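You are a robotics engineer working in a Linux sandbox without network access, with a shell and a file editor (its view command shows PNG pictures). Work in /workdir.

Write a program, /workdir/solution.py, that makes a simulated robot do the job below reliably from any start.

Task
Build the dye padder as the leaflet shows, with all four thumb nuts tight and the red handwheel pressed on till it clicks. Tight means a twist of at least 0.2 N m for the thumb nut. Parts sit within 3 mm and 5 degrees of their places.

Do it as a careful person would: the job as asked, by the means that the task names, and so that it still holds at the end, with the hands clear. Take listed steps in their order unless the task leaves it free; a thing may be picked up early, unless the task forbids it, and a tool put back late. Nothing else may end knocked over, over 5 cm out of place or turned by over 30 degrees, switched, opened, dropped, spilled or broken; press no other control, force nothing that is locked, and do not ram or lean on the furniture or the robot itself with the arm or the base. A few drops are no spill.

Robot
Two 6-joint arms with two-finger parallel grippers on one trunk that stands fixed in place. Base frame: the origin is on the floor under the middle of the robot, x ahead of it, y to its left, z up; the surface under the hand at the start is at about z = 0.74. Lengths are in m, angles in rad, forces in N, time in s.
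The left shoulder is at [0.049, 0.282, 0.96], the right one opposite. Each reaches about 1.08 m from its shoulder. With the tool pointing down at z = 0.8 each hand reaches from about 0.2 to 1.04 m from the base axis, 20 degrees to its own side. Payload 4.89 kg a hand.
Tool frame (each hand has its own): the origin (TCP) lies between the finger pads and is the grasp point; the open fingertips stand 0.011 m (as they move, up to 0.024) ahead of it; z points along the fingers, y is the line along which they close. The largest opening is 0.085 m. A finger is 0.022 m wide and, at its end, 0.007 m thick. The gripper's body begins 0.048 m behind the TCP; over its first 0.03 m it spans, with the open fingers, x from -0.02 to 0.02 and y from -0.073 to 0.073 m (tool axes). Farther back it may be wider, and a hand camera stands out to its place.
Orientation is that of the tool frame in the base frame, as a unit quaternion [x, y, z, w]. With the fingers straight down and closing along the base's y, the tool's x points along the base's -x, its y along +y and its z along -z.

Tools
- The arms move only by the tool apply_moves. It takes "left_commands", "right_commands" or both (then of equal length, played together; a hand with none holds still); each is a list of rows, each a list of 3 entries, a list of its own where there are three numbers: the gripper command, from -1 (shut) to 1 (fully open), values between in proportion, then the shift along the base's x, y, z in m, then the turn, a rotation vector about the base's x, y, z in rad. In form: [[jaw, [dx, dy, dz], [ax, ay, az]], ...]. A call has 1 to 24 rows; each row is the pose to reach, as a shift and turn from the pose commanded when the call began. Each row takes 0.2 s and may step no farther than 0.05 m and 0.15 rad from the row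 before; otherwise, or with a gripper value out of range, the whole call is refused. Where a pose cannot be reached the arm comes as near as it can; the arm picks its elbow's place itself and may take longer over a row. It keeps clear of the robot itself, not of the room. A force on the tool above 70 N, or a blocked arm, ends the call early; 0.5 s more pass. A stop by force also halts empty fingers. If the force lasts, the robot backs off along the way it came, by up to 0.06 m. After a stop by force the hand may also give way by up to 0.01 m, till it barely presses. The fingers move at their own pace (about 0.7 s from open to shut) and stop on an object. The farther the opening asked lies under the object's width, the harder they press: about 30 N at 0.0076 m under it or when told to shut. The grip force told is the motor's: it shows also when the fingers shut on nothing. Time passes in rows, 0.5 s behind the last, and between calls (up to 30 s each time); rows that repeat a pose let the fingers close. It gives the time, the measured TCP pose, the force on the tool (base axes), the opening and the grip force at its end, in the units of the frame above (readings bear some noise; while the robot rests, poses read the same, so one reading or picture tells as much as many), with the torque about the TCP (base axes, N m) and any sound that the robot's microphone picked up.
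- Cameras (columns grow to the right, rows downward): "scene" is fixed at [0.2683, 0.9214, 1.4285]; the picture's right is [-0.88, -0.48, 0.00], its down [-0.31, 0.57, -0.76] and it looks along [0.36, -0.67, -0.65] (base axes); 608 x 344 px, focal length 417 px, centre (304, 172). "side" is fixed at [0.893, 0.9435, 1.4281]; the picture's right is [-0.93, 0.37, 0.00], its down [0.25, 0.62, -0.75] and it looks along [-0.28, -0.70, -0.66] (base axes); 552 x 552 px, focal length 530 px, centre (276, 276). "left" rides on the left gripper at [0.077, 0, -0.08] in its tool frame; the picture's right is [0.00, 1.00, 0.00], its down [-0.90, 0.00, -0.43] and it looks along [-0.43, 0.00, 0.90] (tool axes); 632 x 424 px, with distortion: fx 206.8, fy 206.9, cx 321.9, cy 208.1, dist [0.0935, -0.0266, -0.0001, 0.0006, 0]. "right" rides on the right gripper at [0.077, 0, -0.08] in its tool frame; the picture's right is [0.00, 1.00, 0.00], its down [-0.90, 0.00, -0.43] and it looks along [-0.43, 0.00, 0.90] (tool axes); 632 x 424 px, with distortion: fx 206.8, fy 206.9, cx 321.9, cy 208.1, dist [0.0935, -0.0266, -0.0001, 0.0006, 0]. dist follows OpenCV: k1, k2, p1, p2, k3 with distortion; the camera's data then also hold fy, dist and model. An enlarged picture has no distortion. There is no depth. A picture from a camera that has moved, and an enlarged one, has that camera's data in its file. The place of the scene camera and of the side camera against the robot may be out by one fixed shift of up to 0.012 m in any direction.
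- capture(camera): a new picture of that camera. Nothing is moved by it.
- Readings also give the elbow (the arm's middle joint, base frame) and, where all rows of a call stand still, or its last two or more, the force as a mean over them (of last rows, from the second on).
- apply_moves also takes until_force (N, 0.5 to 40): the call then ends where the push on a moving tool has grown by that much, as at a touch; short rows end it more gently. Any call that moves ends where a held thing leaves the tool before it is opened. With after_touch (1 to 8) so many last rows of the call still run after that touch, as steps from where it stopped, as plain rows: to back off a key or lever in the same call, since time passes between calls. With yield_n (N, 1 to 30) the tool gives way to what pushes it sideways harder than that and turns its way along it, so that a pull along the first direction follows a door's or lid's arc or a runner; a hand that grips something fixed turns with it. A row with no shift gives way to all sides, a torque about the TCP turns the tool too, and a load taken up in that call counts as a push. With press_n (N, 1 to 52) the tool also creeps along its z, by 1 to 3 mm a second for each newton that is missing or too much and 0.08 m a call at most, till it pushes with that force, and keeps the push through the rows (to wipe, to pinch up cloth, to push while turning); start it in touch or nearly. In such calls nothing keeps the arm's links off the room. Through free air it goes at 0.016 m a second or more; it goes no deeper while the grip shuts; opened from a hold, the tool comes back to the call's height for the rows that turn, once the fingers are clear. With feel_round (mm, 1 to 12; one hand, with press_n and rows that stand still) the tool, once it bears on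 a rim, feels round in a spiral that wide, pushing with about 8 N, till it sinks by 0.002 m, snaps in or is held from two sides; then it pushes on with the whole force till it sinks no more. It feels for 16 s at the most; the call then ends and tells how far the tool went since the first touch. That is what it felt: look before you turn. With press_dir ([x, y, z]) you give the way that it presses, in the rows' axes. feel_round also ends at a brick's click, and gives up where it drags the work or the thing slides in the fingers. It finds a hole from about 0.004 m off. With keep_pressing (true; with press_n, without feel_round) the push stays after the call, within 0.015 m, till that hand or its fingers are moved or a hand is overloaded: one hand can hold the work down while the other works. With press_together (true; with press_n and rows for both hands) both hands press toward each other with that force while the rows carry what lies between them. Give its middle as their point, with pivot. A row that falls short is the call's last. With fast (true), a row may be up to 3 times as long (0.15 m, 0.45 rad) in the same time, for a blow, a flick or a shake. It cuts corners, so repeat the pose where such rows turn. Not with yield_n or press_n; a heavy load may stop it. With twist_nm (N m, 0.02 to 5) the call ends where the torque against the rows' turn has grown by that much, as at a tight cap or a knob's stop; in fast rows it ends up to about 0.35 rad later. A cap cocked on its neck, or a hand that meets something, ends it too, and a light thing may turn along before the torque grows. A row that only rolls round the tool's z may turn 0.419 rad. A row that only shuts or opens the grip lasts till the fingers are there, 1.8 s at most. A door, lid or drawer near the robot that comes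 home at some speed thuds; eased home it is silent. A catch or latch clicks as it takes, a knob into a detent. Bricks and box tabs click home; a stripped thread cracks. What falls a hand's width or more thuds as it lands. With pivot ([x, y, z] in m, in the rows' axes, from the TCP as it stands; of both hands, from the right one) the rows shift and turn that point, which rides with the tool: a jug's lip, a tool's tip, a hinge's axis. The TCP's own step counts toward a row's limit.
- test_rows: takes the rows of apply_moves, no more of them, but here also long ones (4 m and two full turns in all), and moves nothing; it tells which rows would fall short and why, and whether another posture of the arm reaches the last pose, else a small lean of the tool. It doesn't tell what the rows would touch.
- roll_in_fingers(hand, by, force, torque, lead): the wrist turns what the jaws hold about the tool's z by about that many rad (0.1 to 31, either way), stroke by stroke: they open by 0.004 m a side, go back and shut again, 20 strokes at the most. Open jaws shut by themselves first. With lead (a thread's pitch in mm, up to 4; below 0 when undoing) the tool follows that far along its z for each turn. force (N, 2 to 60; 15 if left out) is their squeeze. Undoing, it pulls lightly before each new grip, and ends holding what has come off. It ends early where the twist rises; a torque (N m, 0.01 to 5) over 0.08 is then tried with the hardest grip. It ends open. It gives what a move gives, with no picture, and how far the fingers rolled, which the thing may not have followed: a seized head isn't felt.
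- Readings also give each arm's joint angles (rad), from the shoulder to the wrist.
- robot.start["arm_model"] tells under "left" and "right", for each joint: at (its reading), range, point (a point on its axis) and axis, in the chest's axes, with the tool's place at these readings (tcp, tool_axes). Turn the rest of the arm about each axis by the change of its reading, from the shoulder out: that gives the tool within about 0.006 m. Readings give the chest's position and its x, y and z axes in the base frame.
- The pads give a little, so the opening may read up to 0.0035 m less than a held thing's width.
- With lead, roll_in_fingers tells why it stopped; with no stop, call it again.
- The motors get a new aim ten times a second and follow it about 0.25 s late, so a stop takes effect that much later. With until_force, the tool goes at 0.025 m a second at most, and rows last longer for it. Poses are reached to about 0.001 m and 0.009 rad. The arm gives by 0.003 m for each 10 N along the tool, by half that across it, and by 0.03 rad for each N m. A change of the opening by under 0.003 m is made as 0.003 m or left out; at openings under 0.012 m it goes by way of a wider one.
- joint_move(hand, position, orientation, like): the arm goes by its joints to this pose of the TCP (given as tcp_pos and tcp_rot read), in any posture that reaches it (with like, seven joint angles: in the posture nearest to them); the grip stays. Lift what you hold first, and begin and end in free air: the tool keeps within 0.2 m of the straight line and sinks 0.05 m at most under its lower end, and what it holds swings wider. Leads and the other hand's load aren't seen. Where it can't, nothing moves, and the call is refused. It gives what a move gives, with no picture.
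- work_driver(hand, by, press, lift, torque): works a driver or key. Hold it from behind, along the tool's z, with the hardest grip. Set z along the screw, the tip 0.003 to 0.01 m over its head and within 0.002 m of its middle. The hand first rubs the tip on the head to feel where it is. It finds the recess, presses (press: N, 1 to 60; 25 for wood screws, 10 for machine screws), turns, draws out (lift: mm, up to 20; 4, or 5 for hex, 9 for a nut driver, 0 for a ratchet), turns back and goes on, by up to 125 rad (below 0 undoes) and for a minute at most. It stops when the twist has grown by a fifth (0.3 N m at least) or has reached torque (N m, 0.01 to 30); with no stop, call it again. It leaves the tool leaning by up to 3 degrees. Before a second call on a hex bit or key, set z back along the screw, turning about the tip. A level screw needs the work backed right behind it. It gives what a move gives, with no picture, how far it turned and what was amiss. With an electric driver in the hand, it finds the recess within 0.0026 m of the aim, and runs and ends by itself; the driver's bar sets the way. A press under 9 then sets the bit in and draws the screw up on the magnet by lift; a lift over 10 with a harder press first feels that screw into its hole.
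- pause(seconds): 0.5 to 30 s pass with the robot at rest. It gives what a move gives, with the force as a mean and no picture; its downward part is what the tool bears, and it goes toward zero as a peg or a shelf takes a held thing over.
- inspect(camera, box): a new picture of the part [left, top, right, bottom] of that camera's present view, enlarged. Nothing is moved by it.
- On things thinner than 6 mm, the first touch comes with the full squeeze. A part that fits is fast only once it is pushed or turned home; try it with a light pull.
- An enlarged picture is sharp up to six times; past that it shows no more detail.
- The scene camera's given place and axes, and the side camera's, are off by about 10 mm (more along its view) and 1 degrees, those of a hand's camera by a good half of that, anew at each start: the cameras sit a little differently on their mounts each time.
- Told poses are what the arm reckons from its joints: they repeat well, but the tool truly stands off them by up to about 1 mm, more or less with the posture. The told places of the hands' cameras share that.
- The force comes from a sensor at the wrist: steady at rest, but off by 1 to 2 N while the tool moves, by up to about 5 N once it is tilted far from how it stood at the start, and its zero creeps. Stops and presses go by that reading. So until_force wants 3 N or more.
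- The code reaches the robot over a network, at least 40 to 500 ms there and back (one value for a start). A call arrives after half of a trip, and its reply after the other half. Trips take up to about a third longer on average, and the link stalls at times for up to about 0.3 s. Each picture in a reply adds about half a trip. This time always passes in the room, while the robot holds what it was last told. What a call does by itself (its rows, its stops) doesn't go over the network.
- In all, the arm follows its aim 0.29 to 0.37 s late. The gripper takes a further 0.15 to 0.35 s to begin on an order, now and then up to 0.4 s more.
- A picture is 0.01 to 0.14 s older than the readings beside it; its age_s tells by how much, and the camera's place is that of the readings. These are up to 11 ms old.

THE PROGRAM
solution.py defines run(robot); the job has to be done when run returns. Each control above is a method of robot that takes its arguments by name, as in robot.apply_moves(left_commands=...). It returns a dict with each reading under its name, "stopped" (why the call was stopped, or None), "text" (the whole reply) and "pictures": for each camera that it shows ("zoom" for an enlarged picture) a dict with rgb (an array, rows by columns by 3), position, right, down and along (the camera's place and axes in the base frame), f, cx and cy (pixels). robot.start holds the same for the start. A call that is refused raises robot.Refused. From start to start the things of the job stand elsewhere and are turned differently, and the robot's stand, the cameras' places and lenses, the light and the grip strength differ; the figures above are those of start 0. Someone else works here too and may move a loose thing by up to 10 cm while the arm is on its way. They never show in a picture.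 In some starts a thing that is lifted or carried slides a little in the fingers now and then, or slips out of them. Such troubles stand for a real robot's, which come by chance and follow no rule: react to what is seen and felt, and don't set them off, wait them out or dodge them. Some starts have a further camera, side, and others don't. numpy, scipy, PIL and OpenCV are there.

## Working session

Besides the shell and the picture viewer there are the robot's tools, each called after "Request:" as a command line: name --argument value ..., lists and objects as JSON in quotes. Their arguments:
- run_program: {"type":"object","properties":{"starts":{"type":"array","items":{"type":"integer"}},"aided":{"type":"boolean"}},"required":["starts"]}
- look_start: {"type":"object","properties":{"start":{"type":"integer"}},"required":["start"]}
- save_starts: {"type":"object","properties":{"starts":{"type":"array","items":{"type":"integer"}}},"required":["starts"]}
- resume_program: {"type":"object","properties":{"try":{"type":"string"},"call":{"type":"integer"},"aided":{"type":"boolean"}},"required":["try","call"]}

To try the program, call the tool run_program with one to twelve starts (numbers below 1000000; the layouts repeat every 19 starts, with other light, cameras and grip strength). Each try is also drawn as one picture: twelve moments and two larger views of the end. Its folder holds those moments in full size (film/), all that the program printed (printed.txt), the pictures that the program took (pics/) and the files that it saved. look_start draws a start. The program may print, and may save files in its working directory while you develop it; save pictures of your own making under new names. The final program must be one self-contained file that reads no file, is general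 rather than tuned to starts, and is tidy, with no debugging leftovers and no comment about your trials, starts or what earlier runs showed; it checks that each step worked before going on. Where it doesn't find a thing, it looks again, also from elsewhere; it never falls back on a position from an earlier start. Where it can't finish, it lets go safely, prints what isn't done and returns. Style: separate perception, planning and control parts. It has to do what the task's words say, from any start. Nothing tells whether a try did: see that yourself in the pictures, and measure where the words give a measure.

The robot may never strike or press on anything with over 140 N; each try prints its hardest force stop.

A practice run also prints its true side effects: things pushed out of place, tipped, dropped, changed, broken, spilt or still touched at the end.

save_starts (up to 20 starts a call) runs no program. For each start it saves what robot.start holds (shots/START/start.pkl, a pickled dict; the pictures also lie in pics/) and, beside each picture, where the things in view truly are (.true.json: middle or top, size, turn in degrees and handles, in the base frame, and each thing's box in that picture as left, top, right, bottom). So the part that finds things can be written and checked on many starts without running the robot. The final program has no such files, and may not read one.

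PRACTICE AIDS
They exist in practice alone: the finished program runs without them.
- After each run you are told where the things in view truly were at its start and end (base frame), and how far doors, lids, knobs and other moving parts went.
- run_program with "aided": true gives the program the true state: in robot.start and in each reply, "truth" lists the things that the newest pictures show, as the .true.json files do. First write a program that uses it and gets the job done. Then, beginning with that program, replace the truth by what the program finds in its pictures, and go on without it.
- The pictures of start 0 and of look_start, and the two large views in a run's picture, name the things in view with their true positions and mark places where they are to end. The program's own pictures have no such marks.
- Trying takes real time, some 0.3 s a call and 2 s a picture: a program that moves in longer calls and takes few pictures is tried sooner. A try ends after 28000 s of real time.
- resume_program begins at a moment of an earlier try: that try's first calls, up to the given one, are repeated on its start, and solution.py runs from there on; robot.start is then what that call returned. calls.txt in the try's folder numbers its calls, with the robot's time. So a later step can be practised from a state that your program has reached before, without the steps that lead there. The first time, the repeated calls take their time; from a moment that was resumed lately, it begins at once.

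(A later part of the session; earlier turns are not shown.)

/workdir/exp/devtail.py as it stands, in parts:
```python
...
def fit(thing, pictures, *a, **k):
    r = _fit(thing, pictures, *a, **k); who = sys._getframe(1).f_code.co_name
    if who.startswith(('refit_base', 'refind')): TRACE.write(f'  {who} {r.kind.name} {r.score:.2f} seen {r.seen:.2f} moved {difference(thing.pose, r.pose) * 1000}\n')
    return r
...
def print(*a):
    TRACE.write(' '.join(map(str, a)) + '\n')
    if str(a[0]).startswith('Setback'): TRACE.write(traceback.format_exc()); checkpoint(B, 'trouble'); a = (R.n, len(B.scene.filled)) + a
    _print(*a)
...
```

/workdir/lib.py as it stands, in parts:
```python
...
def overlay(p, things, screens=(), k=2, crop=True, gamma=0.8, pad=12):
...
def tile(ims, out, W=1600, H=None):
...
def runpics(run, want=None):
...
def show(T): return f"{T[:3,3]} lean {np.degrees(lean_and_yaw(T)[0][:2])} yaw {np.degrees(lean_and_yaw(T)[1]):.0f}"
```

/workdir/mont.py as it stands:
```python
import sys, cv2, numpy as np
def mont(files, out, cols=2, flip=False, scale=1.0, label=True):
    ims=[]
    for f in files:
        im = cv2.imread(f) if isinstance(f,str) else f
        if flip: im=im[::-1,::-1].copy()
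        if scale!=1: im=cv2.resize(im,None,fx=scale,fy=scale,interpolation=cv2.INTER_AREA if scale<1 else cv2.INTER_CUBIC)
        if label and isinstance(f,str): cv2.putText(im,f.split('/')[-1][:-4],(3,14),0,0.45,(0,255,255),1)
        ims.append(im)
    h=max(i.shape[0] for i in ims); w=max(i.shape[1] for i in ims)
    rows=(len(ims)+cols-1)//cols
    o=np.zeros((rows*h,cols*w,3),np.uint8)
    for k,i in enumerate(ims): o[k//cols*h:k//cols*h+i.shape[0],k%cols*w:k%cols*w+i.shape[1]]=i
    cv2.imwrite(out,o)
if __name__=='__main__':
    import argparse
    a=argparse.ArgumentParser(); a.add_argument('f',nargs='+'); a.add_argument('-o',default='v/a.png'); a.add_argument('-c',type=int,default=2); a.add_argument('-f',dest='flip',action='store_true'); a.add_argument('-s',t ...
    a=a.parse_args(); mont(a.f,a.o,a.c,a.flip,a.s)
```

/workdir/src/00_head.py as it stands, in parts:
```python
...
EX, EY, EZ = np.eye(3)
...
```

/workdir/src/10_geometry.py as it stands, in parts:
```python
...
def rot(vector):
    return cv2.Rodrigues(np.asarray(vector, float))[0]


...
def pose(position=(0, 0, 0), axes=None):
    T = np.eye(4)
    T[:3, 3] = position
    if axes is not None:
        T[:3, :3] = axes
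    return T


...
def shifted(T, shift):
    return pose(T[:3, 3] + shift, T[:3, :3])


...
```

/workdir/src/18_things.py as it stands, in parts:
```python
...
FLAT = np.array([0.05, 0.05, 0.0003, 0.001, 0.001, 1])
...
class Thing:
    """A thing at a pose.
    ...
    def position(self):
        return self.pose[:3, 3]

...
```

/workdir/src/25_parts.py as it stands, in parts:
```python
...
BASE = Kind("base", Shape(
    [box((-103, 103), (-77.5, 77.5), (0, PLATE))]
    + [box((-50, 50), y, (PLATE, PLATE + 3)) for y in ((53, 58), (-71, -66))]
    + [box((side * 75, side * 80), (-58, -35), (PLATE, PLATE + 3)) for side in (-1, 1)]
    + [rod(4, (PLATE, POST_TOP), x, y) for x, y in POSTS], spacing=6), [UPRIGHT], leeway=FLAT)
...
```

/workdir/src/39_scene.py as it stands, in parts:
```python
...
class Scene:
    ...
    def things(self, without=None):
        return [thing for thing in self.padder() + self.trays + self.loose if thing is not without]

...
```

```bash
cd /workdir && for s in 0 2 4 5 7; do grep -h CURVE runs/028_start$s/trace.txt; done; tail -n 25 runs/028_start8/trace.txt | cut -c1-220
```

```text
CURVE 0:-14:25.2 0:-23:25.2 -2:-29:25.2 -4:-31:25.2 -7:-29:25.2 -10:-25:25.2 -13:-21:25.2 -15:-20:25.2 | -27:-2:25.2 -39:-3:25.2 -50:-4:25.2 -62:-2:25.2 -74:-3:25.2 | -68:4:25.2 -62:2:25.2 -56:3:25.2 -51:-1:25.2 -45:2:25.2 -40:2:25.2 -34:4:25.2 -28:2:25.2 | -27:3:25.2 -25:5:25.2 -24:8:25.2 -23:10:25.2 -22:9:25.2 -20:11:25.2 -19:13:25.2 -18:15:25.2 -17:17:25.2 -15:18:24.8 -15:20:24.8 -13:20:24.8 -12:19:25.2 -11:22:25.2 -10:24:25.2 -9:28:25.2 -8:28:25.2 -6:29:25.2 -6:30:25.2 -4:29:25.2 -3:30:25.2 -2:29:25.2 -1:29:25.2 0:36:25.2 0:34:25.5 0:33:25.5 0:33:25.5 0:28:25.5 0:28:25.5 0:22:25.8 0:24:25.8 0:25:25.8 0:18:25.8 0:20:25.5 0:18:25.5 0:16:25.5 |
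CURVE 3:-17:25.2 3:-28:25.2 1:-31:25.2 -2:-30:25.2 -5:-28:25.2 -8:-25:25.2 -11:-21:25.2 -13:-18:25.2 | -25:-4:25.2 -36:-3:25.2 -48:-4:25.2 -60:-3:25.2 -71:-3:25.2 | -66:1:25.2 -60:2:25.2 -54:2:25.2 -48:2:25.2 -43:3:25.2 -37:2:25.2 -31:3:25.2 -25:4:25.2 | -24:4:25.2 -22:6:25.2 -21:7:25.2 -20:8:25.2 -18:8:25.2 -17:12:25.2 -16:13:25.2 -15:15:25.2 -13:17:25.2 -12:18:25.2 -11:19:25.2 -10:20:25.2 -8:23:24.8 -7:22:24.8 -6:26:25.2 -5:25:25.2 -4:27:25.2 -3:25:25.2 -2:27:25.2 0:29:25.2 1:29:25.2 2:30:25.2 3:34:25.2 3:37:25.2 3:38:25.6 3:35:25.6 3:31:25.6 3:32:25.6 3:29:25.6 3:28:26.0 3:26:26.0 3:23:26.0 3:23:26.0 3:17:26.0 3:16:25.6 3:16:25.6 |
CURVE 0:-18:25.5 0:-14:25.5 0:-10:25.5 0:-11:25.3 0:-27:24.9 -2:-31:25.3 -5:-29:25.3 -7:-28:25.3 | -19:-14:25.3 -31:-3:25.3 -42:-1:25.3 -53:-3:25.3 -65:-2:25.3 | -60:2:25.3 -54:3:25.3 -48:3:25.3 -42:5:25.3 -37:5:25.3 -31:4:25.3 -26:6:25.3 -20:11:25.3 | -19:15:25.3 -18:16:25.3 -16:17:25.3 -15:19:25.3 -14:21:24.9 -13:21:24.9 -11:22:24.9 -10:25:24.9 -9:27:25.3 -8:29:25.3 -6:29:25.3 -5:30:25.3 -4:31:25.3 -3:30:25.3 -1:32:25.3 0:31:25.3 0:39:25.3 0:44:25.3 0:44:25.5 0:43:25.5 0:38:25.5 0:35:25.5 0:32:25.5 0:32:26.0 0:28:26.0 0:26:26.0 0:26:26.0 0:22:25.5 0:19:25.5 0:16:25.5 0:13:25.5 0:10:25.5 0:9:25.3 0:14:25.3 0:19:25.3 0:28:24.9 |
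CURVE 0:-12:25.7 0:-8:25.7 0:-18:25.1 -1:-26:25.1 -3:-30:25.1 -6:-27:25.1 -9:-24:25.1 -12:-22:25.1 | -24:-7:25.1 -35:0:25.1 -47:-2:25.1 -58:-2:25.1 -70:-2:25.1 | -64:5:25.1 -59:4:25.1 -53:4:25.1 -47:4:25.1 -42:4:25.1 -36:4:25.1 -30:5:25.1 -25:8:25.1 | -23:11:25.1 -22:10:25.1 -21:11:25.1 -19:17:25.1 -18:17:25.1 -16:19:25.1 -15:23:25.1 -14:20:25.1 -12:23:25.1 -11:24:25.1 -9:26:25.1 -8:24:25.1 -7:29:25.1 -6:33:25.1 -4:31:25.1 -3:25:25.1 -2:32:25.1 0:30:25.1 0:37:25.1 0:45:25.1 0:51:25.7 0:45:25.7 0:45:25.7 0:42:25.7 0:39:25.7 0:36:26.0 0:32:26.0 0:31:26.0 0:28:26.0 0:26:26.0 0:22:26.0 0:21:25.7 0:17:25.7 0:15:25.7 0:11:25.7 0:11:25.7 |
CURVE 0:-17:25.6 0:-12:25.6 0:-14:25.2 0:-29:24.8 -3:-29:24.8 -5:-30:24.8 -8:-27:24.8 -11:-23:24.8 | -23:-8:24.8 -35:-3:24.8 -46:-3:24.8 -57:-4:24.8 -69:-2:24.8 | -64:2:24.8 -58:2:24.8 -52:2:24.8 -46:3:24.8 -40:4:24.8 -35:3:24.8 -29:3:24.8 -23:8:24.8 | -22:11:24.8 -21:11:24.8 -19:12:24.8 -18:15:24.8 -16:18:24.8 -15:19:24.8 -14:21:24.8 -12:22:24.8 -11:23:24.8 -10:25:24.8 -8:27:24.8 -7:28:24.8 -5:31:24.8 -4:28:24.8 -2:29:24.8 -1:29:24.8 0:27:24.8 1:38:25.2 1:43:25.2 1:47:25.2 1:51:25.6 1:45:25.6 1:42:25.6 1:39:25.6 1:37:25.6 1:35:25.6 1:33:26.0 1:29:26.0 1:27:25.6 1:24:25.6 1:20:25.6 0:18:25.6 0:12:25.6 0:12:25.6 0:11:25.2 0:13:25.2 |
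130 apply_moves left 17 [] t=209.8 real 4.6 F[-0.7, 0.8, -1.3] M[-0.12, -0.1, -0.02] w0.0847 g0.0 p[0.589, 0.2404, 0.9714]  
131 inspect left 0 [] t=None real 1.8 FNone MNone wNone gNone pNone  
132 apply_moves left 5 [] t=211.9 real 1.8 F[0.3, -0.1, -0.6] M[0.01, 0.04, -0.01] w0.0847 g0.0 p[0.4673, 0.1623, 0.9674]  
133 inspect left 0 [] t=None real 1.1 FNone MNone wNone gNone pNone  
134 apply_moves left 5 [] t=213.9 real 1.7 F[-0.4, 0.1, 0.3] M[-0.01, -0.06, 0.0] w0.0847 g0.1 p[0.5283, 0.0301, 0.9713]  
135 inspect left 0 [] t=None real 1.2 FNone MNone wNone gNone pNone  
  refit_base base 0.52 seen 1.00 moved [  13.    -8.1   -0.2   -0.4    0.1 -141.2]
FAILED at call 135 Trouble('the base is no longer where it was seen')
Traceback (most recent call last):
  File "solution.py", line 2107, in run
    try: main(B)
         ~~~~^^^
  File "solution.py", line 2121, in main
    b.survey(VIEW_OFFSETS[0]); b.draw_base(); seat = LEAFLET[14]
                               ~~~~~~~~~~~^^
  File "solution.py", line 2091, in g
    r = f(self, *a, **k); after(self, r); return r
  File "solution.py", line 1715, in draw_base
    self.seek_base(hand)
    ~~~~~~~~~~~~~~^^^^^^
  File "solution.py", line 1661, in seek_base
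    raise Trouble("the base is no longer where it was seen")
<run_path>.Trouble: the base is no longer where it was seen
CHECKPOINT 135 failed filled 0
filled 0 calls 135 robot 214 real 436
```

```bash
cd /workdir && grep -n "refit_base\|draw_base\|CHECKPOINT" runs/028_start8/trace.txt | cut -c1-200; sed -n '/^10[5-9] /,/^130 /p' runs/028_start8/trace.txt | cut -c1-200; ls runs/028_start8; cat lib.py | head -60; grep -n "def refit_base" -A28 src/39_scene*
```

```text
116:CHECKPOINT 114 surveyed filled 0
124:  refit_base base 0.82 seen 1.00 moved [-0.1  0.3  0.2 -0.1 -0.2 -0.5]
139:  refit_base base 0.52 seen 1.00 moved [  13.    -8.1   -0.2   -0.4    0.1 -141.2]
146:    b.survey(VIEW_OFFSETS[0]); b.draw_base(); seat = LEAFLET[14]
150:  File "solution.py", line 1715, in draw_base
156:CHECKPOINT 135 failed filled 0
105 apply_moves right 4 [] t=133.2 real 1.6 F[0.0, 0.3, -1.2] M[0.0, -0.09, -0.01] w0.0851 g0.0 p[0.7776, -0.2997, 1.0871]  
106 inspect right 0 [] t=None real 1.4 FNone MNone wNone gNone pNone  
107 apply_moves right 4 [] t=135.0 real 1.9 F[-0.7, 0.2, -0.3] M[0.01, -0.13, -0.01] w0.0851 g0.1 p[0.7775, -0.1996, 1.0873]  
108 inspect right 0 [] t=None real 1.5 FNone MNone wNone gNone pNone  
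109 apply_moves right 4 [] t=136.8 real 1.7 F[-0.3, -0.4, -0.2] M[0.1, -0.09, 0.03] w0.0851 g0.1 p[0.7783, -0.0994, 1.0865]  
110 inspect right 0 [] t=None real 1.3 FNone MNone wNone gNone pNone  
111 apply_moves right 4 [] t=138.6 real 1.6 F[-0.5, 0.3, -1.5] M[-0.01, -0.16, -0.02] w0.0851 g0.1 p[0.7774, 0.0002, 1.0873]  
112 inspect right 0 [] t=None real 1.3 FNone MNone wNone gNone pNone  
113 apply_moves right 4 [] t=140.4 real 1.6 F[-0.3, -0.1, -0.9] M[0.05, -0.12, 0.0] w0.0851 g0.1 p[0.7782, 0.1004, 1.0874]  
114 inspect right 0 [] t=None real 1.2 FNone MNone wNone gNone pNone  
FOUND base 0.79 (639 256 740); trough 0.91 (874 590 760); orange roller 0.85 (671 551 770); black roller 0.83 (738 551 770); handwheel 0.82 (701 -238 762); thumb nut 0.81 (730 -106 756); cap block 0.8
CHECKPOINT 114 surveyed filled 0
115 apply_moves right 22 [] t=175.8 real 28.6 F[0.3, 0.9, 0.5] M[-0.13, 0.06, 0.0] w0.0851 g0.1 p[0.3102, -0.6791, 1.1]  
116 apply_moves left 13 [] t=179.4 real 3.9 F[-0.3, -0.2, -0.6] M[0.03, -0.05, -0.01] w0.0851 g0.0 p[0.6973, 0.3608, 0.9709]  
117 inspect left 0 [] t=None real 1.3 FNone MNone wNone gNone pNone  
118 apply_moves left 5 [] t=181.4 real 1.8 F[-0.1, 0.1, -0.8] M[-0.02, 0.0, -0.01] w0.0851 g0.1 p[0.5973, 0.2571, 0.9677]  
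119 inspect left 0 [] t=None real 1.1 FNone MNone wNone gNone pNone  
120 apply_moves left 5 [] t=183.4 real 1.9 F[-0.4, 0.4, -0.1] M[-0.07, -0.06, -0.01] w0.0851 g0.0 p[0.6855, 0.1434, 0.971]  
121 inspect left 0 [] t=None real 1.3 FNone MNone wNone gNone pNone  
  refit_base base 0.82 seen 1.00 moved [-0.1  0.3  0.2 -0.1 -0.2 -0.5]
122 apply_moves left 1 [] t=185.5 real 1.7 F[-0.4, 0.0, -0.5] M[-0.02, -0.06, 0.0] w0.0241 g0.2 p[0.6866, 0.1436, 0.9708]  
123 apply_moves left 19 [] t=190.1 real 4.7 F[-0.2, 0.0, -0.4] M[0.0, -0.04, 0.01] w0.0241 g0.1 p[0.5914, 0.1723, 0.9173]  
124 apply_moves left 18 ['until_force'] t=194.4 real 4.3 F[-0.3, -0.3, -0.4] M[0.03, -0.08, -0.01] w0.0241 g0.1 p[0.5919, 0.1722, 0.8474]  
125 apply_moves left 1 [] t=196.0 real 2.5 F[-2.2, -1.4, -0.2] M[-0.05, -0.01, -0.02] w0.008 g32.0 p[0.5912, 0.1719, 0.8473]  
126 apply_moves left 18 [] t=200.3 real 7.8 F[14.2, 9.6, -0.2] M[0.04, -0.02, -0.05] w0.008 g31.6 p[0.4368, 0.0947, 0.8474]  
127 apply_moves left 1 [] t=202.6 real 3.3 F[-0.5, 0.8, -0.4] M[-0.08, -0.07, -0.01] w0.0234 g0.1 p[0.4363, 0.0945, 0.8474]  
128 apply_moves left 3 [] t=203.9 real 1.7 F[0.1, -0.2, -0.9] M[0.03, 0.0, 0.0] w0.0234 g0.1 p[0.4309, 0.092, 0.9172]  
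129 apply_moves left 1 [] t=205.7 real 2.1 F[0.1, -0.4, -1.0] M[0.06, 0.0, -0.01] w0.0847 g0.1 p[0.4309, 0.092, 0.9172]  
130 apply_moves left 17 [] t=209.8 real 4.6 F[-0.7, 0.8, -1.3] M[-0.12, -0.1, -0.02] w0.0847 g0.0 p[0.589, 0.2404, 0.9714]  
calls.txt
ck114.pkl
ck135.pkl
film
film.png
lens.pkl
pics
pics.pkl
printed.txt
solution.py
trace.txt
import glob, time, pickle, json, sys
from mont import mont
import numpy as np, cv2
def _load(g, upto='99'):
    for f in sorted(glob.glob('/workdir/src/[0-9]*.py')):
        if f.split('/')[-1][:2] <= upto: exec(compile(open(f).read(), f, 'exec'), g)
_load(globals())
np.set_printoptions(precision=2, suppress=True, linewidth=200)
def loadlog(d):
    L = pickle.load(open(d + '/log.pkl', 'rb'))
    for p in L: p['rgb'] = cv2.imdecode(p['rgb'], 1)
    return L
def truth(s):
    return json.load(open(f'/workdir/shots/{s % 19}/pics/000_scene.true.json'))['things']
def pictures(run, s, tag=None, cal=None):
    L = loadlog(f'/workdir/runs/{run}_start{s}'); cal = cal or pickle.load(open(f'/workdir/cal{run}.pkl', 'rb')); out = []
    white = {h: np.median([np.median(p['rgb'].reshape(-1, 3), 0) for p in L if p['tag'] == 'cal' and p['hand'] == h], 0) for h in ('left', 'right')}
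    for p in L:
        if tag is None or p['tag'] == tag:
            M = cal[s, p['hand']]
            if M.shape != (4, 4): M = CAMERA_MOUNT @ pose(M[:3], rot(M[3:6]))
            q = Picture(p, M, white[p['hand']], p['width']); q.tag = p['tag']; q.hand = p['hand']; out.append(q)
    return out
def overlay(p, things, screens=(), k=2, crop=True, gamma=0.8, pad=12):
    im = cv2.resize(np.clip(255 * (p.rgb[:, :, ::-1] / 255.) ** gamma, 0, 255).astype(np.uint8), None, fx=k, fy=k, interpolation=cv2.INTER_CUBIC); U = []
    for t in things:
        X, _, b, _ = visible_outline(p, t, screens); u = (p.project(X) + .5) * k - .5; U.append(u)
        for (x, y), bb in zip(u, b): cv2.circle(im, (int(x * 8), int(y * 8)), 8, (255, 0, 255) if bb else (255, 255, 0), -1, cv2.LINE_AA, 3)
    U = np.concatenate(U) if U else []
    if crop and len(U):
        lo = np.maximum(U.min(0) - pad * k, 0).astype(int); hi = (U.max(0) + pad * k).astype(int); im = im[lo[1]:hi[1], lo[0]:hi[0]]
    return im.copy()
def tile(ims, out, W=1600, H=None):
    if H: ims = [cv2.resize(i, None, fx=H / i.shape[0], fy=H / i.shape[0], interpolation=cv2.INTER_AREA if H < i.shape[0] else cv2.INTER_CUBIC) for i in ims]
    rows = [[]]
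    for i in ims:
        i = i[:, :W]
        if sum(j.shape[1] + 2 for j in rows[-1]) + i.shape[1] > W: rows.append([])
        rows[-1].append(i)
    rows = [r for r in rows if r]
    o = np.zeros((sum(max(i.shape[0] for i in r) + 2 for r in rows), max(sum(i.shape[1] + 2 for i in r) for r in rows), 3), np.uint8); y = 0
    for r in rows:
        x = 0
        for i in r: o[y:y + i.shape[0], x:x + i.shape[1]] = i; x += i.shape[1] + 2
        y += max(i.shape[0] for i in r) + 2
    cv2.imwrite(out, o)
def label(im, text):
    cv2.putText(im, text, (2, 11), 0, .42, (0, 0, 0), 3); cv2.putText(im, text, (2, 11), 0, .42, (0, 255, 255), 1); return im
KINDS={k.name:k for k in PARTS+[BASE,TRAY,PEG_TRAY,SADDLE_TRAY]}
def save_scene(sc,f):
    enc=lambda t:(t.kind.name,t.pose,t.score)
    pickle.dump(dict(table=sc.table,ground=sc.ground.astype(np.float32),base=enc(sc.base),trays=[enc(t) for t in sc.trays],loose=[enc(t) for t in sc.loose],n=len(sc.filled)),open(f,'wb'))
def load_scene(f):
    d=pickle.load(open(f,'rb')); sc=Scene()
    def dec(e): t=Thing(KINDS[e[0]],e[1]); t.score=e[2]; return t
    sc.table=d['table']; sc.ground=d['ground']; sc.high_ground=highest_around(sc.ground,.05); sc.base=dec(d['base']); sc.trays=[dec(e) for e in d['trays']]; sc.loose=[dec(e) for e in d['loose']]; sc.filled=LEAFLET[:d['n']]
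    return sc
def dec(e):
    if not e: return None
    t=Thing(KINDS[e[0]],e[1]); t.score=e[2]; return t
15:def refit_base(scene, pictures, screens, reaches=(6, 3, 1.5, 1)):
16-    """The base near where it was last seen, or None if the pictures do not show it there."""
17-    found = fit(scene.base, pictures, scene.things(scene.base) + screens, reaches, FLAT)
18-    return found if found.score > 0.62 and found.seen > 0.15 else None
19-
20-
21-def find_seated(scene, seat, way, pictures, tilt=0.0):
22-    """The part that is in a seat or along way from it, straight or cocked by about tilt; or None.
23-
24-    Also brings the base's pose up to date.
25-    """
26-    scene.base.pose = (refit_base(scene, pictures, [scene.seated(seat)]) or scene.base).pose
27-    seated, shifts = scene.seated(seat), np.linspace(0 * way, way, int(np.linalg.norm(way) / 0.007) + 1)
28-    steps = [np.r_[shift, 0, 0, 0] for shift in shifts]
29-    if tilt:
30-        lever = seated.position[2] - seated.hull()[:, 2].min()
31-        steps += [np.r_[shift + tilt * lever * level(angle), tilt * level(angle + np.pi / 2)]
32-                  for shift in shifts[-3:] for angle in np.arange(6) * np.pi / 3]
33-    guesses = [guess for step in steps for guess in both_ways(Thing(seat.kind, nudged(seated.pose, step)))]
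34-    loose = max((fit(guess, pictures, scene.things(), (6, 3, 1.5, 1)) for guess in guesses), key=score_of)
35-    snug = fit(seated, pictures, scene.things(), (3, 1.5, 1), SNUG)
36-    part = snug if snug.score > loose.score - 0.03 else loose
37-    return part if part.score > GOOD_SCORE and part.seen > 0.15 else None
38-
39-
40-def refit_held(part, picture, screens, shifts):
41-    """A part in the fingers; it is taken to have moved there no farther than the picture speaks for."""
42-    def fitted(shift, leeway):
43-        guess = Thing(part.kind, shifted(part.pose, shift))
```

```bash
cd /workdir && sed -n 60,200p lib.py; cat src/44_drag*; sed -n 1,14p src/39_scene*; cat src/35_fit*
```

```text
    t=Thing(KINDS[e[0]],e[1]); t.score=e[2]; return t
def runpics(run, want=None):
    f=open(f'/workdir/runs/{run}/pics.pkl','rb'); out=[]
    while True:
        try: d=pickle.load(f)
        except Exception: return out
        if want and not want(d): continue
        d['rgb']=cv2.imdecode(d['rgb'],1); p=Picture(d,d['mount'],d['white'],d['width'])
        p.tags,p.hand,p.call,p.held=d['tags'],d['hand'],d['call'],dec(d['held']); sc=p.scene=Scene(); s=d['scene']
        sc.base=dec(s['base']); sc.trays=[dec(e) for e in s['trays']]; sc.loose=[dec(e) for e in s['loose']]; sc.filled=LEAFLET[:s['n']]
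        p.carried=p.held and Thing(p.held.kind,p.tool@p.held.pose); out.append(p)
def load_ck(run, n):
    f=f'/workdir/runs/{run}/ck{n}.pkl'; d=pickle.load(open(f,'rb')); return load_scene(f), d['hands']
def show(T): return f"{T[:3,3]} lean {np.degrees(lean_and_yaw(T)[0][:2])} yaw {np.degrees(lean_and_yaw(T)[1]):.0f}"


# ---------------------------------------------------------------------------------------------
# Planning: drawing the base to where both hands reach it
# ---------------------------------------------------------------------------------------------

HITCH = 0.147
POST_SPOTS = np.array(POSTS) @ [MM, 1j * MM]
PLATE_RIM = BASE.shape.hull[BASE.shape.hull[:, 2] < MM][::3, :2] @ [1, 1j]


def cells_of(spots):
    return map_cells(np.stack([spots.real, spots.imag], axis=-1))


def trail(middle, turn, post, ends, steps):
    """How the base follows a post that is drawn straight to each of ends. Places and turns are complex numbers."""
    start = middle + turn * post
    ahead, path = np.full(ends.shape, turn * post / abs(post)), []
    for step in range(1, steps + 1):
        ahead = HITCH * ahead + (ends - start) / steps
        ahead /= np.abs(ahead)
        turns = ahead * abs(post) / post
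        path.append((start + (ends - start) * step / steps - turns * post, turns))


def site_cost(room, middles, turns):
    """How badly the base stands for the work; zero where all is well."""
    posts = middles[..., None] + turns[..., None] * POST_SPOTS
    reach = np.max([np.abs(posts - arm_root(side)[:2] @ [1, 1j]).max(-1) for side in (-1, 1)], axis=0)
    clear = room[cells_of(middles[..., None] + turns[..., None] * PLATE_RIM)].min(-1)
    return (10 * np.maximum(reach - 0.8, 0) + 10 * np.maximum(0.03 - clear, 0)
            + 10 * np.maximum(0.31 + 0.6 * np.maximum(np.abs(posts.imag) - 0.12, 0) - posts.real, 0).max(-1))


def pulls(room, middle, turn):
    """The pulls that keep or bring the base clear of all else, best first, each as its cost, post and end."""
    grid, steps = np.arange(-0.4, 0.41, 0.02), 20
    shifts = (grid[:, None] + 1j * grid).ravel()
    at_first = room[cells_of(middle + turn * PLATE_RIM)].min()
    options = []
    for post in POST_SPOTS:
        ways = shifts[(np.abs(np.angle(shifts / (turn * post))) < 1.9) & (np.abs(shifts) > 0.03)]
        ends = middle + turn * post + ways
        middles, turns = trail(middle, turn, post, ends, steps).transpose(1, 0, 2)
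        clear = room[cells_of(middles[..., None] + turns[..., None] * PLATE_RIM)].min(-1)
        needed = np.minimum(at_first - MM + 0.1 * np.linspace(0, np.abs(ways), steps + 1)[1:], 0.012)
        costs = site_cost(room, middles[-1], turns[-1]) + 0.2 * np.abs(ways) + 3 * np.maximum(0.03 - clear.min(0), 0)
        options += [(costs[n], post, ends[n]) for n in np.flatnonzero(np.all(clear >= needed, axis=0))]
    return sorted(options, key=lambda option: option[0])


def plan_pull(scene):
    """A hand's side and its tool poses for drawing the base to a better place; None if it stands well enough."""
    room, base = scene.room(scene.things(scene.base)), scene.base.pose
    middle, turn = base[:2, 3] @ [1, 1j], base[:2, 0] @ [1, 1j]
    now = site_cost(room, np.array(middle), np.array(turn))
    if now < 0.25:
        return None
    for cost, post, end in pulls(room, middle, turn)[:200]:
        if cost > now - 0.05:
            break
        steps = int(abs(end - middle - turn * post) / 0.01) + 1
        path = [(middle, turn)] + list(trail(middle, turn, post, np.array([end]), steps)[..., 0])
        ahead = np.angle(sum((end - middle - turn * post) / t for _, t in path))
        for side, yaw in itertools.product((1, -1), (ahead - np.pi / 2, ahead + np.pi / 2)):
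            grip = tool_pose((post.real, post.imag, (POST_TOP - 32) * MM), yaw)
            tools = [pose((m.real, m.imag, TABLE_Z), rot(np.angle(t) * EZ)) @ grip for m, t in path]
            above = [drawn_back(tools[0], 0.08), drawn_back(tools[-1], 0.08)]
            if (all(scene.suits(Arm(side, tool)) for tool in tools + above)
                    and all(min(scene.gaps(gripper(tool, 0.024), SLACK, scene.base)) >= SLACK for tool in tools[::3])):
                return side, tools
    return None


def refind(scene, part, pictures):
    """A part near where it was last seen, also if it lies in another way there; None if it is gone."""
    kind, screens = part.kind, scene.things(part)
    fits = [fit(way, pictures, screens, leeway=kind.leeway) for way in both_ways(part)]
    best = max(fits + hunt(kind, spots_round(part, 0.02), pictures, screens), key=score_of)
    best = fit(best, pictures, screens, (2, 1), kind.leeway)
    foot = np.r_[best.middle()[:2], TABLE_Z]
    floor = TABLE_Z + TRAY_HEIGHT * any(tray.distance(foot) < MM for tray in scene.trays)
    best.pose = shifted(best.pose, np.clip(floor - best.hull()[:, 2].min(), 0, 5 * MM) * EZ)
    return best if best.score > GOOD_SCORE and best.seen > 0.35 else None




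# ---------------------------------------------------------------------------------------------
# Perception: fitting a shape to the edges in pictures
# ---------------------------------------------------------------------------------------------

HUES = {"yellow": (-105, -63), "orange": (-85, -25), "red": (-25, 25), "blue": (100, 160), "green": (-178, -125)}


def score_of(thing):
    return thing.score


def ramp(value, zero, one):
    return np.clip((value - zero) / (one - zero), 0, 1)


def colour_share(tones, colour):
    """How surely each tone (the table's being white) is of that colour, from 0 to 1."""
    red, green, blue = np.moveaxis(np.log(tones + 0.02), -1, 0)
    a, b = red - green, blue - green
    if colour == "black":
        return ramp(np.maximum(green, red), np.log(0.8), np.log(0.63)) * ramp(np.hypot(a, b), 0.3, 0.2)
    hue, (low, high) = np.degrees(np.arctan2(b, a)), HUES[colour]
    return ramp(np.hypot(a, b), 0.2, 0.35) * ramp(np.minimum(hue - low, high - hue), -3, 3)


def visible_outline(picture, thing, screens):
    """The thing's outline in the base frame, without what the fingers and the screening things hide."""
    points, across, border = thing.kind.shape.outline(apply(inverse(thing.pose), picture.eye))
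    points, across = apply(thing.pose, points), across @ thing.pose[:3, :3].T
    seen = np.flatnonzero(picture.covers(picture.project(points), 4))
    in_picture, starts = len(seen), points + 3 * MM * unit(picture.eye - points)
    sight = thing.position - picture.eye
    hiders = [gripper(picture.tool, picture.opening, whole=False)]
    for other in screens:
        offset = other.position - picture.eye
        if other is not thing and np.linalg.norm(offset - np.clip(offset @ sight / (sight @ sight), 0, 1) * sight) \
                < other.kind.shape.radius + thing.kind.shape.radius:
            hiders.append(other)
    for other in hiders:
        back = inverse(other.pose)
        seen = seen[~other.kind.shape.hides(apply(back, starts[seen]), apply(back, picture.eye), 0.8 * MM)]
    return points[seen], across[seen], border[seen], in_picture


def trace_edges(picture, thing, reach, screens):
    """For each outline point: the picture's edges on a short line across it, by offset and strength."""
    points, across, border, in_picture = visible_outline(picture, thing, screens)
    if len(points) < 3:
        return None
    pixel = np.linalg.norm(points - picture.eye, axis=1).mean() / picture.f
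    step = max(0.8 * pixel, reach / 7)
    along = np.cross(across, unit(points - picture.eye))
    spots = (points[:, None, None] + np.arange(-9, 10)[:, None, None] * step * across[:, None, None]
             + np.array([-1.5, 0, 1.5])[:, None] * step * along[:, None, None])
    pixels = picture.project(spots).astype(np.float32).reshape(len(points), -1, 2)
    tones = cv2.remap(picture.rgb, pixels, None, cv2.INTER_LINEAR, borderMode=cv2.BORDER_REPLICATE)
    tones = tones.reshape(len(points), -1, 3, 3).mean(2) / picture.white
    slope = np.linalg.norm(tones[:, 2:] - tones[:, :-2], axis=2) / (tones.mean((1, 2))[:, None] + 0.25)
    before, peak, after = slope[:, :-2], slope[:, 1:-1], slope[:, 2:]
    offsets = step * (np.arange(-7, 8) + np.clip((after - before) / (4 * peak - 2 * (before + after) + 1e-9), -1, 1))
    strength = (peak >= before) * (peak > after) * np.maximum(peak - 0.02, 0) / (peak + 0.08)
    if thing.kind.colour:
        share = colour_share(tones, thing.kind.colour)
        inner, outer = share[:, :-4], share[:, 4:]
        agrees = np.where(border[:, None], inner * (1 - 0.4 * outer), 0.6 * np.maximum(inner, outer))
        coloured = thing.kind.shape.is_coloured(apply(inverse(thing.pose), points))
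        strength *= 0.25 + 0.75 * np.where(coloured[:, None], agrees, 0.6)
    return points, across, offsets, strength, np.full(len(points), np.hypot(0.5 * pixel, 0.25 * MM)), [in_picture]


def fit(thing, pictures, screens=(), reaches=(6, 3, 1.5), leeway=FREE, axes=np.eye(3)):
    """The thing moved to where its outline lies on the pictures' edges, with a score from 0 to 1 for the match.

    leeway tells how far it may shift along and turn about the given axes; reaches are in mm.
    """
    found = Thing(thing.kind, thing.pose)
    prior = np.kron(np.eye(2), axes.T) / leeway[:, None]
    for reach in np.multiply(reaches, MM):
        traces = [t for t in (trace_edges(p, found, reach, screens) for p in pictures) if t]
        if not traces:
            return Thing(thing.kind, thing.pose)
        points, across, offsets, strength, blur, in_picture = (np.concatenate(column) for column in zip(*traces))
        levers = np.c_[across, np.cross(points - found.position, across)]
        drift, step, rows = difference(thing.pose, found.pose), np.zeros(6), np.arange(len(points))
        for window in np.array([0.7, 0.5, 0.35, 0.25, 0.2]) * reach:
            width = np.maximum(window, 1.2 * blur)
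            match = strength * np.exp(-0.5 * ((offsets - (levers @ step)[:, None]) / width[:, None]) ** 2)
            best = match.argmax(1)
            weight = match[rows, best] / (4 * np.hypot(blur, window / 2) ** 2)
            step = np.linalg.solve(levers.T @ (levers * weight[:, None]) + prior.T @ prior,
                                   levers.T @ (weight * offsets[rows, best]) - prior.T @ prior @ drift)
        found.pose = nudged(found.pose, step)
    miss = (offsets - (levers @ step)[:, None]) / (1.5 * blur[:, None])
    matched = (ramp(strength, 0, 0.45) * np.exp(-0.5 * miss ** 2)).max(1)
    bearings = (across @ np.transpose([level(n * np.pi / 8) for n in range(8)])) ** 2
    found.score = matched.sum() / (len(points) + 5)
    found.weakest = (matched @ bearings / (bearings.sum(0) + 1e-3)).min()
    found.seen = len(points) / in_picture.sum()
    return found
```

```bash
cd /workdir && cat > t70.py <<'E'
from lib import *
P=runpics('028_start8',lambda d:d['call']>=131); sc=P[0].scene
print([p.call for p in P], show(sc.base.pose))
f=fit(sc.base,P,sc.things(sc.base),(16,10,6,3,1.5,1),FLAT); print(f.score,show(f.pose))
g=fit(f,P,sc.things(sc.base),(16,10,6,3,1.5,1),FLAT); print(g.score,show(g.pose))
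T=Thing(BASE,pose((0.521,0.141,sc.base.position[2]),rot(np.pi*EZ)))
for a in (0,np.pi):
  T.pose=T.pose@pose(axes=rot(a*EZ)); h=fit(T,P,sc.things(sc.base),(6,3,1.5,1),FLAT); print(h.score,show(h.pose))
tile([overlay(p,[t],k=1,crop=False) for t in (sc.base,f) for p in P],'v/a.png',W=1900)
E
python t70.py; grep -n "FLAT" src/*.py | head
```

```text
[131, 133, 135] [0.51 0.15 0.74] lean [174.44  44.3 ] yaw 20
0.5198049871235276 [0.52 0.14 0.74] lean [179.32 -15.08] yaw -11
0.8183334090603831 [0.52 0.14 0.74] lean [177.48  29.78] yaw 19
0.8205384760724691 [0.52 0.14 0.74] lean [121.47 132.82] yaw 96
0.3106450855984877 [0.52 0.14 0.74] lean [-179.73    9.43] yaw 174
src/18_things.py:5:FLAT = np.array([0.05, 0.05, 0.0003, 0.001, 0.001, 1])
src/25_parts.py:39:    + [rod(4, (PLATE, POST_TOP), x, y) for x, y in POSTS], spacing=6), [UPRIGHT], leeway=FLAT)
src/25_parts.py:41:TRAY = Kind("tray", Shape([TRAY_PLATE], spacing=12), [UPRIGHT], alike=[EZ], leeway=FLAT)
src/25_parts.py:44:    + [rod(3, (8, 16), -15, y) for y in (-105, -35, 35, 105)], spacing=12), leeway=FLAT)
src/25_parts.py:48:    spacing=6), leeway=FLAT)
src/38_find.py:229:    fits = [(weight, fit(way, best_views(pictures, way.position, 8), screens, (5, 3, 2), FLAT))
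src/39_scene.py:17:    found = fit(scene.base, pictures, scene.things(scene.base) + screens, reaches, FLAT)
src/39_scene.py:61:    return max((fit(way, best_views(pictures, plate.position, 8), (), (1.5,), FLAT / 30)
```

View /workdir/v/a.png

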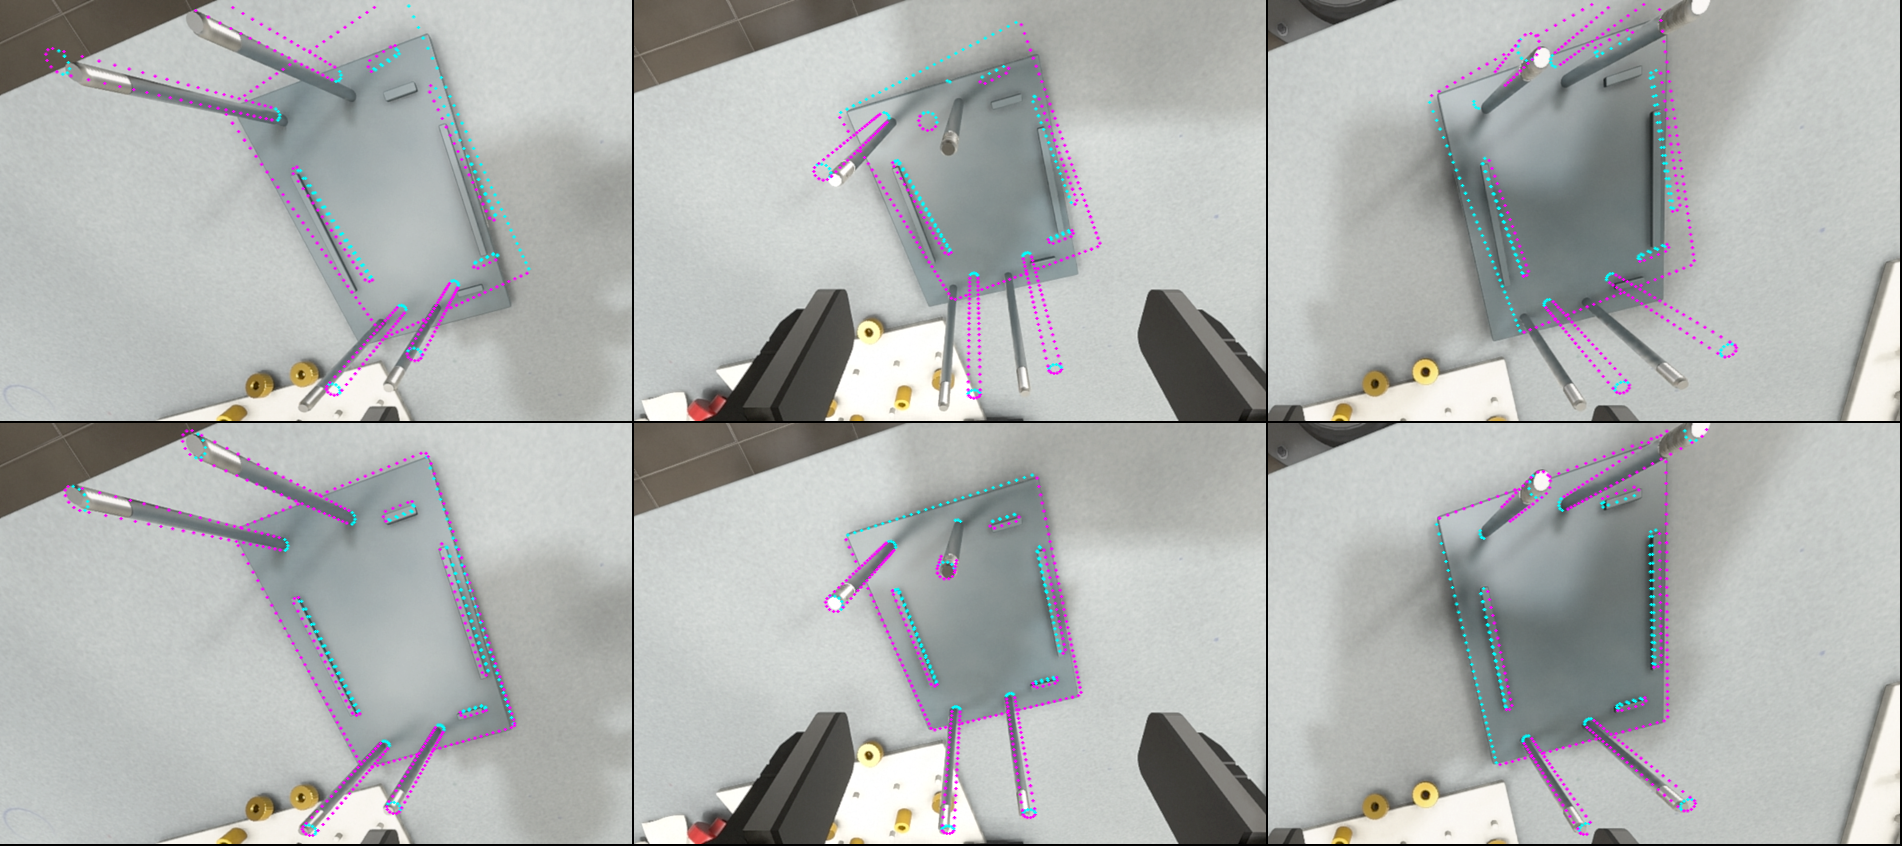

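```bash
cd /workdir && cat > t71.py <<'E'
from lib import *
P=runpics('028_start8',lambda d:d['call']>=131); sc=P[0].scene
g=fit(sc.base,P,sc.things(sc.base),(16,16,10,10,6,6,3,1.5,1),FLAT); print(g.score)
post=np.array([0.4368,0.0947,0.74])
for R in ((16,10,6,3,1.5,1),(16,16,10,10,6,6,3,1.5,1),(20,16,16,10,10,6,6,3,1.5,1)):
  out=[];t=time.time()
  for a in np.arange(-0.3,0.31,0.05):
    T=Thing(BASE,pose(post,rot(a*EZ))@shifted(g.pose,-post))
    out.append(fit(T,P,sc.things(sc.base),R,FLAT).score)
  print(R,np.array(out),(time.time()-t)/13)
E
python t71.py
```

```text
0.8212044094987855
(16, 10, 6, 3, 1.5, 1) [0.25 0.25 0.27 0.45 0.82 0.82 0.82 0.82 0.82 0.82 0.33 0.25 0.25] 0.14783019285935622
(16, 16, 10, 10, 6, 6, 3, 1.5, 1) [0.25 0.27 0.29 0.82 0.82 0.82 0.82 0.82 0.82 0.82 0.82 0.24 0.24] 0.2196956231043889
(20, 16, 16, 10, 10, 6, 6, 3, 1.5, 1) [0.25 0.28 0.44 0.82 0.82 0.82 0.82 0.82 0.82 0.82 0.82 0.23 0.24] 0.2340873388143686
```

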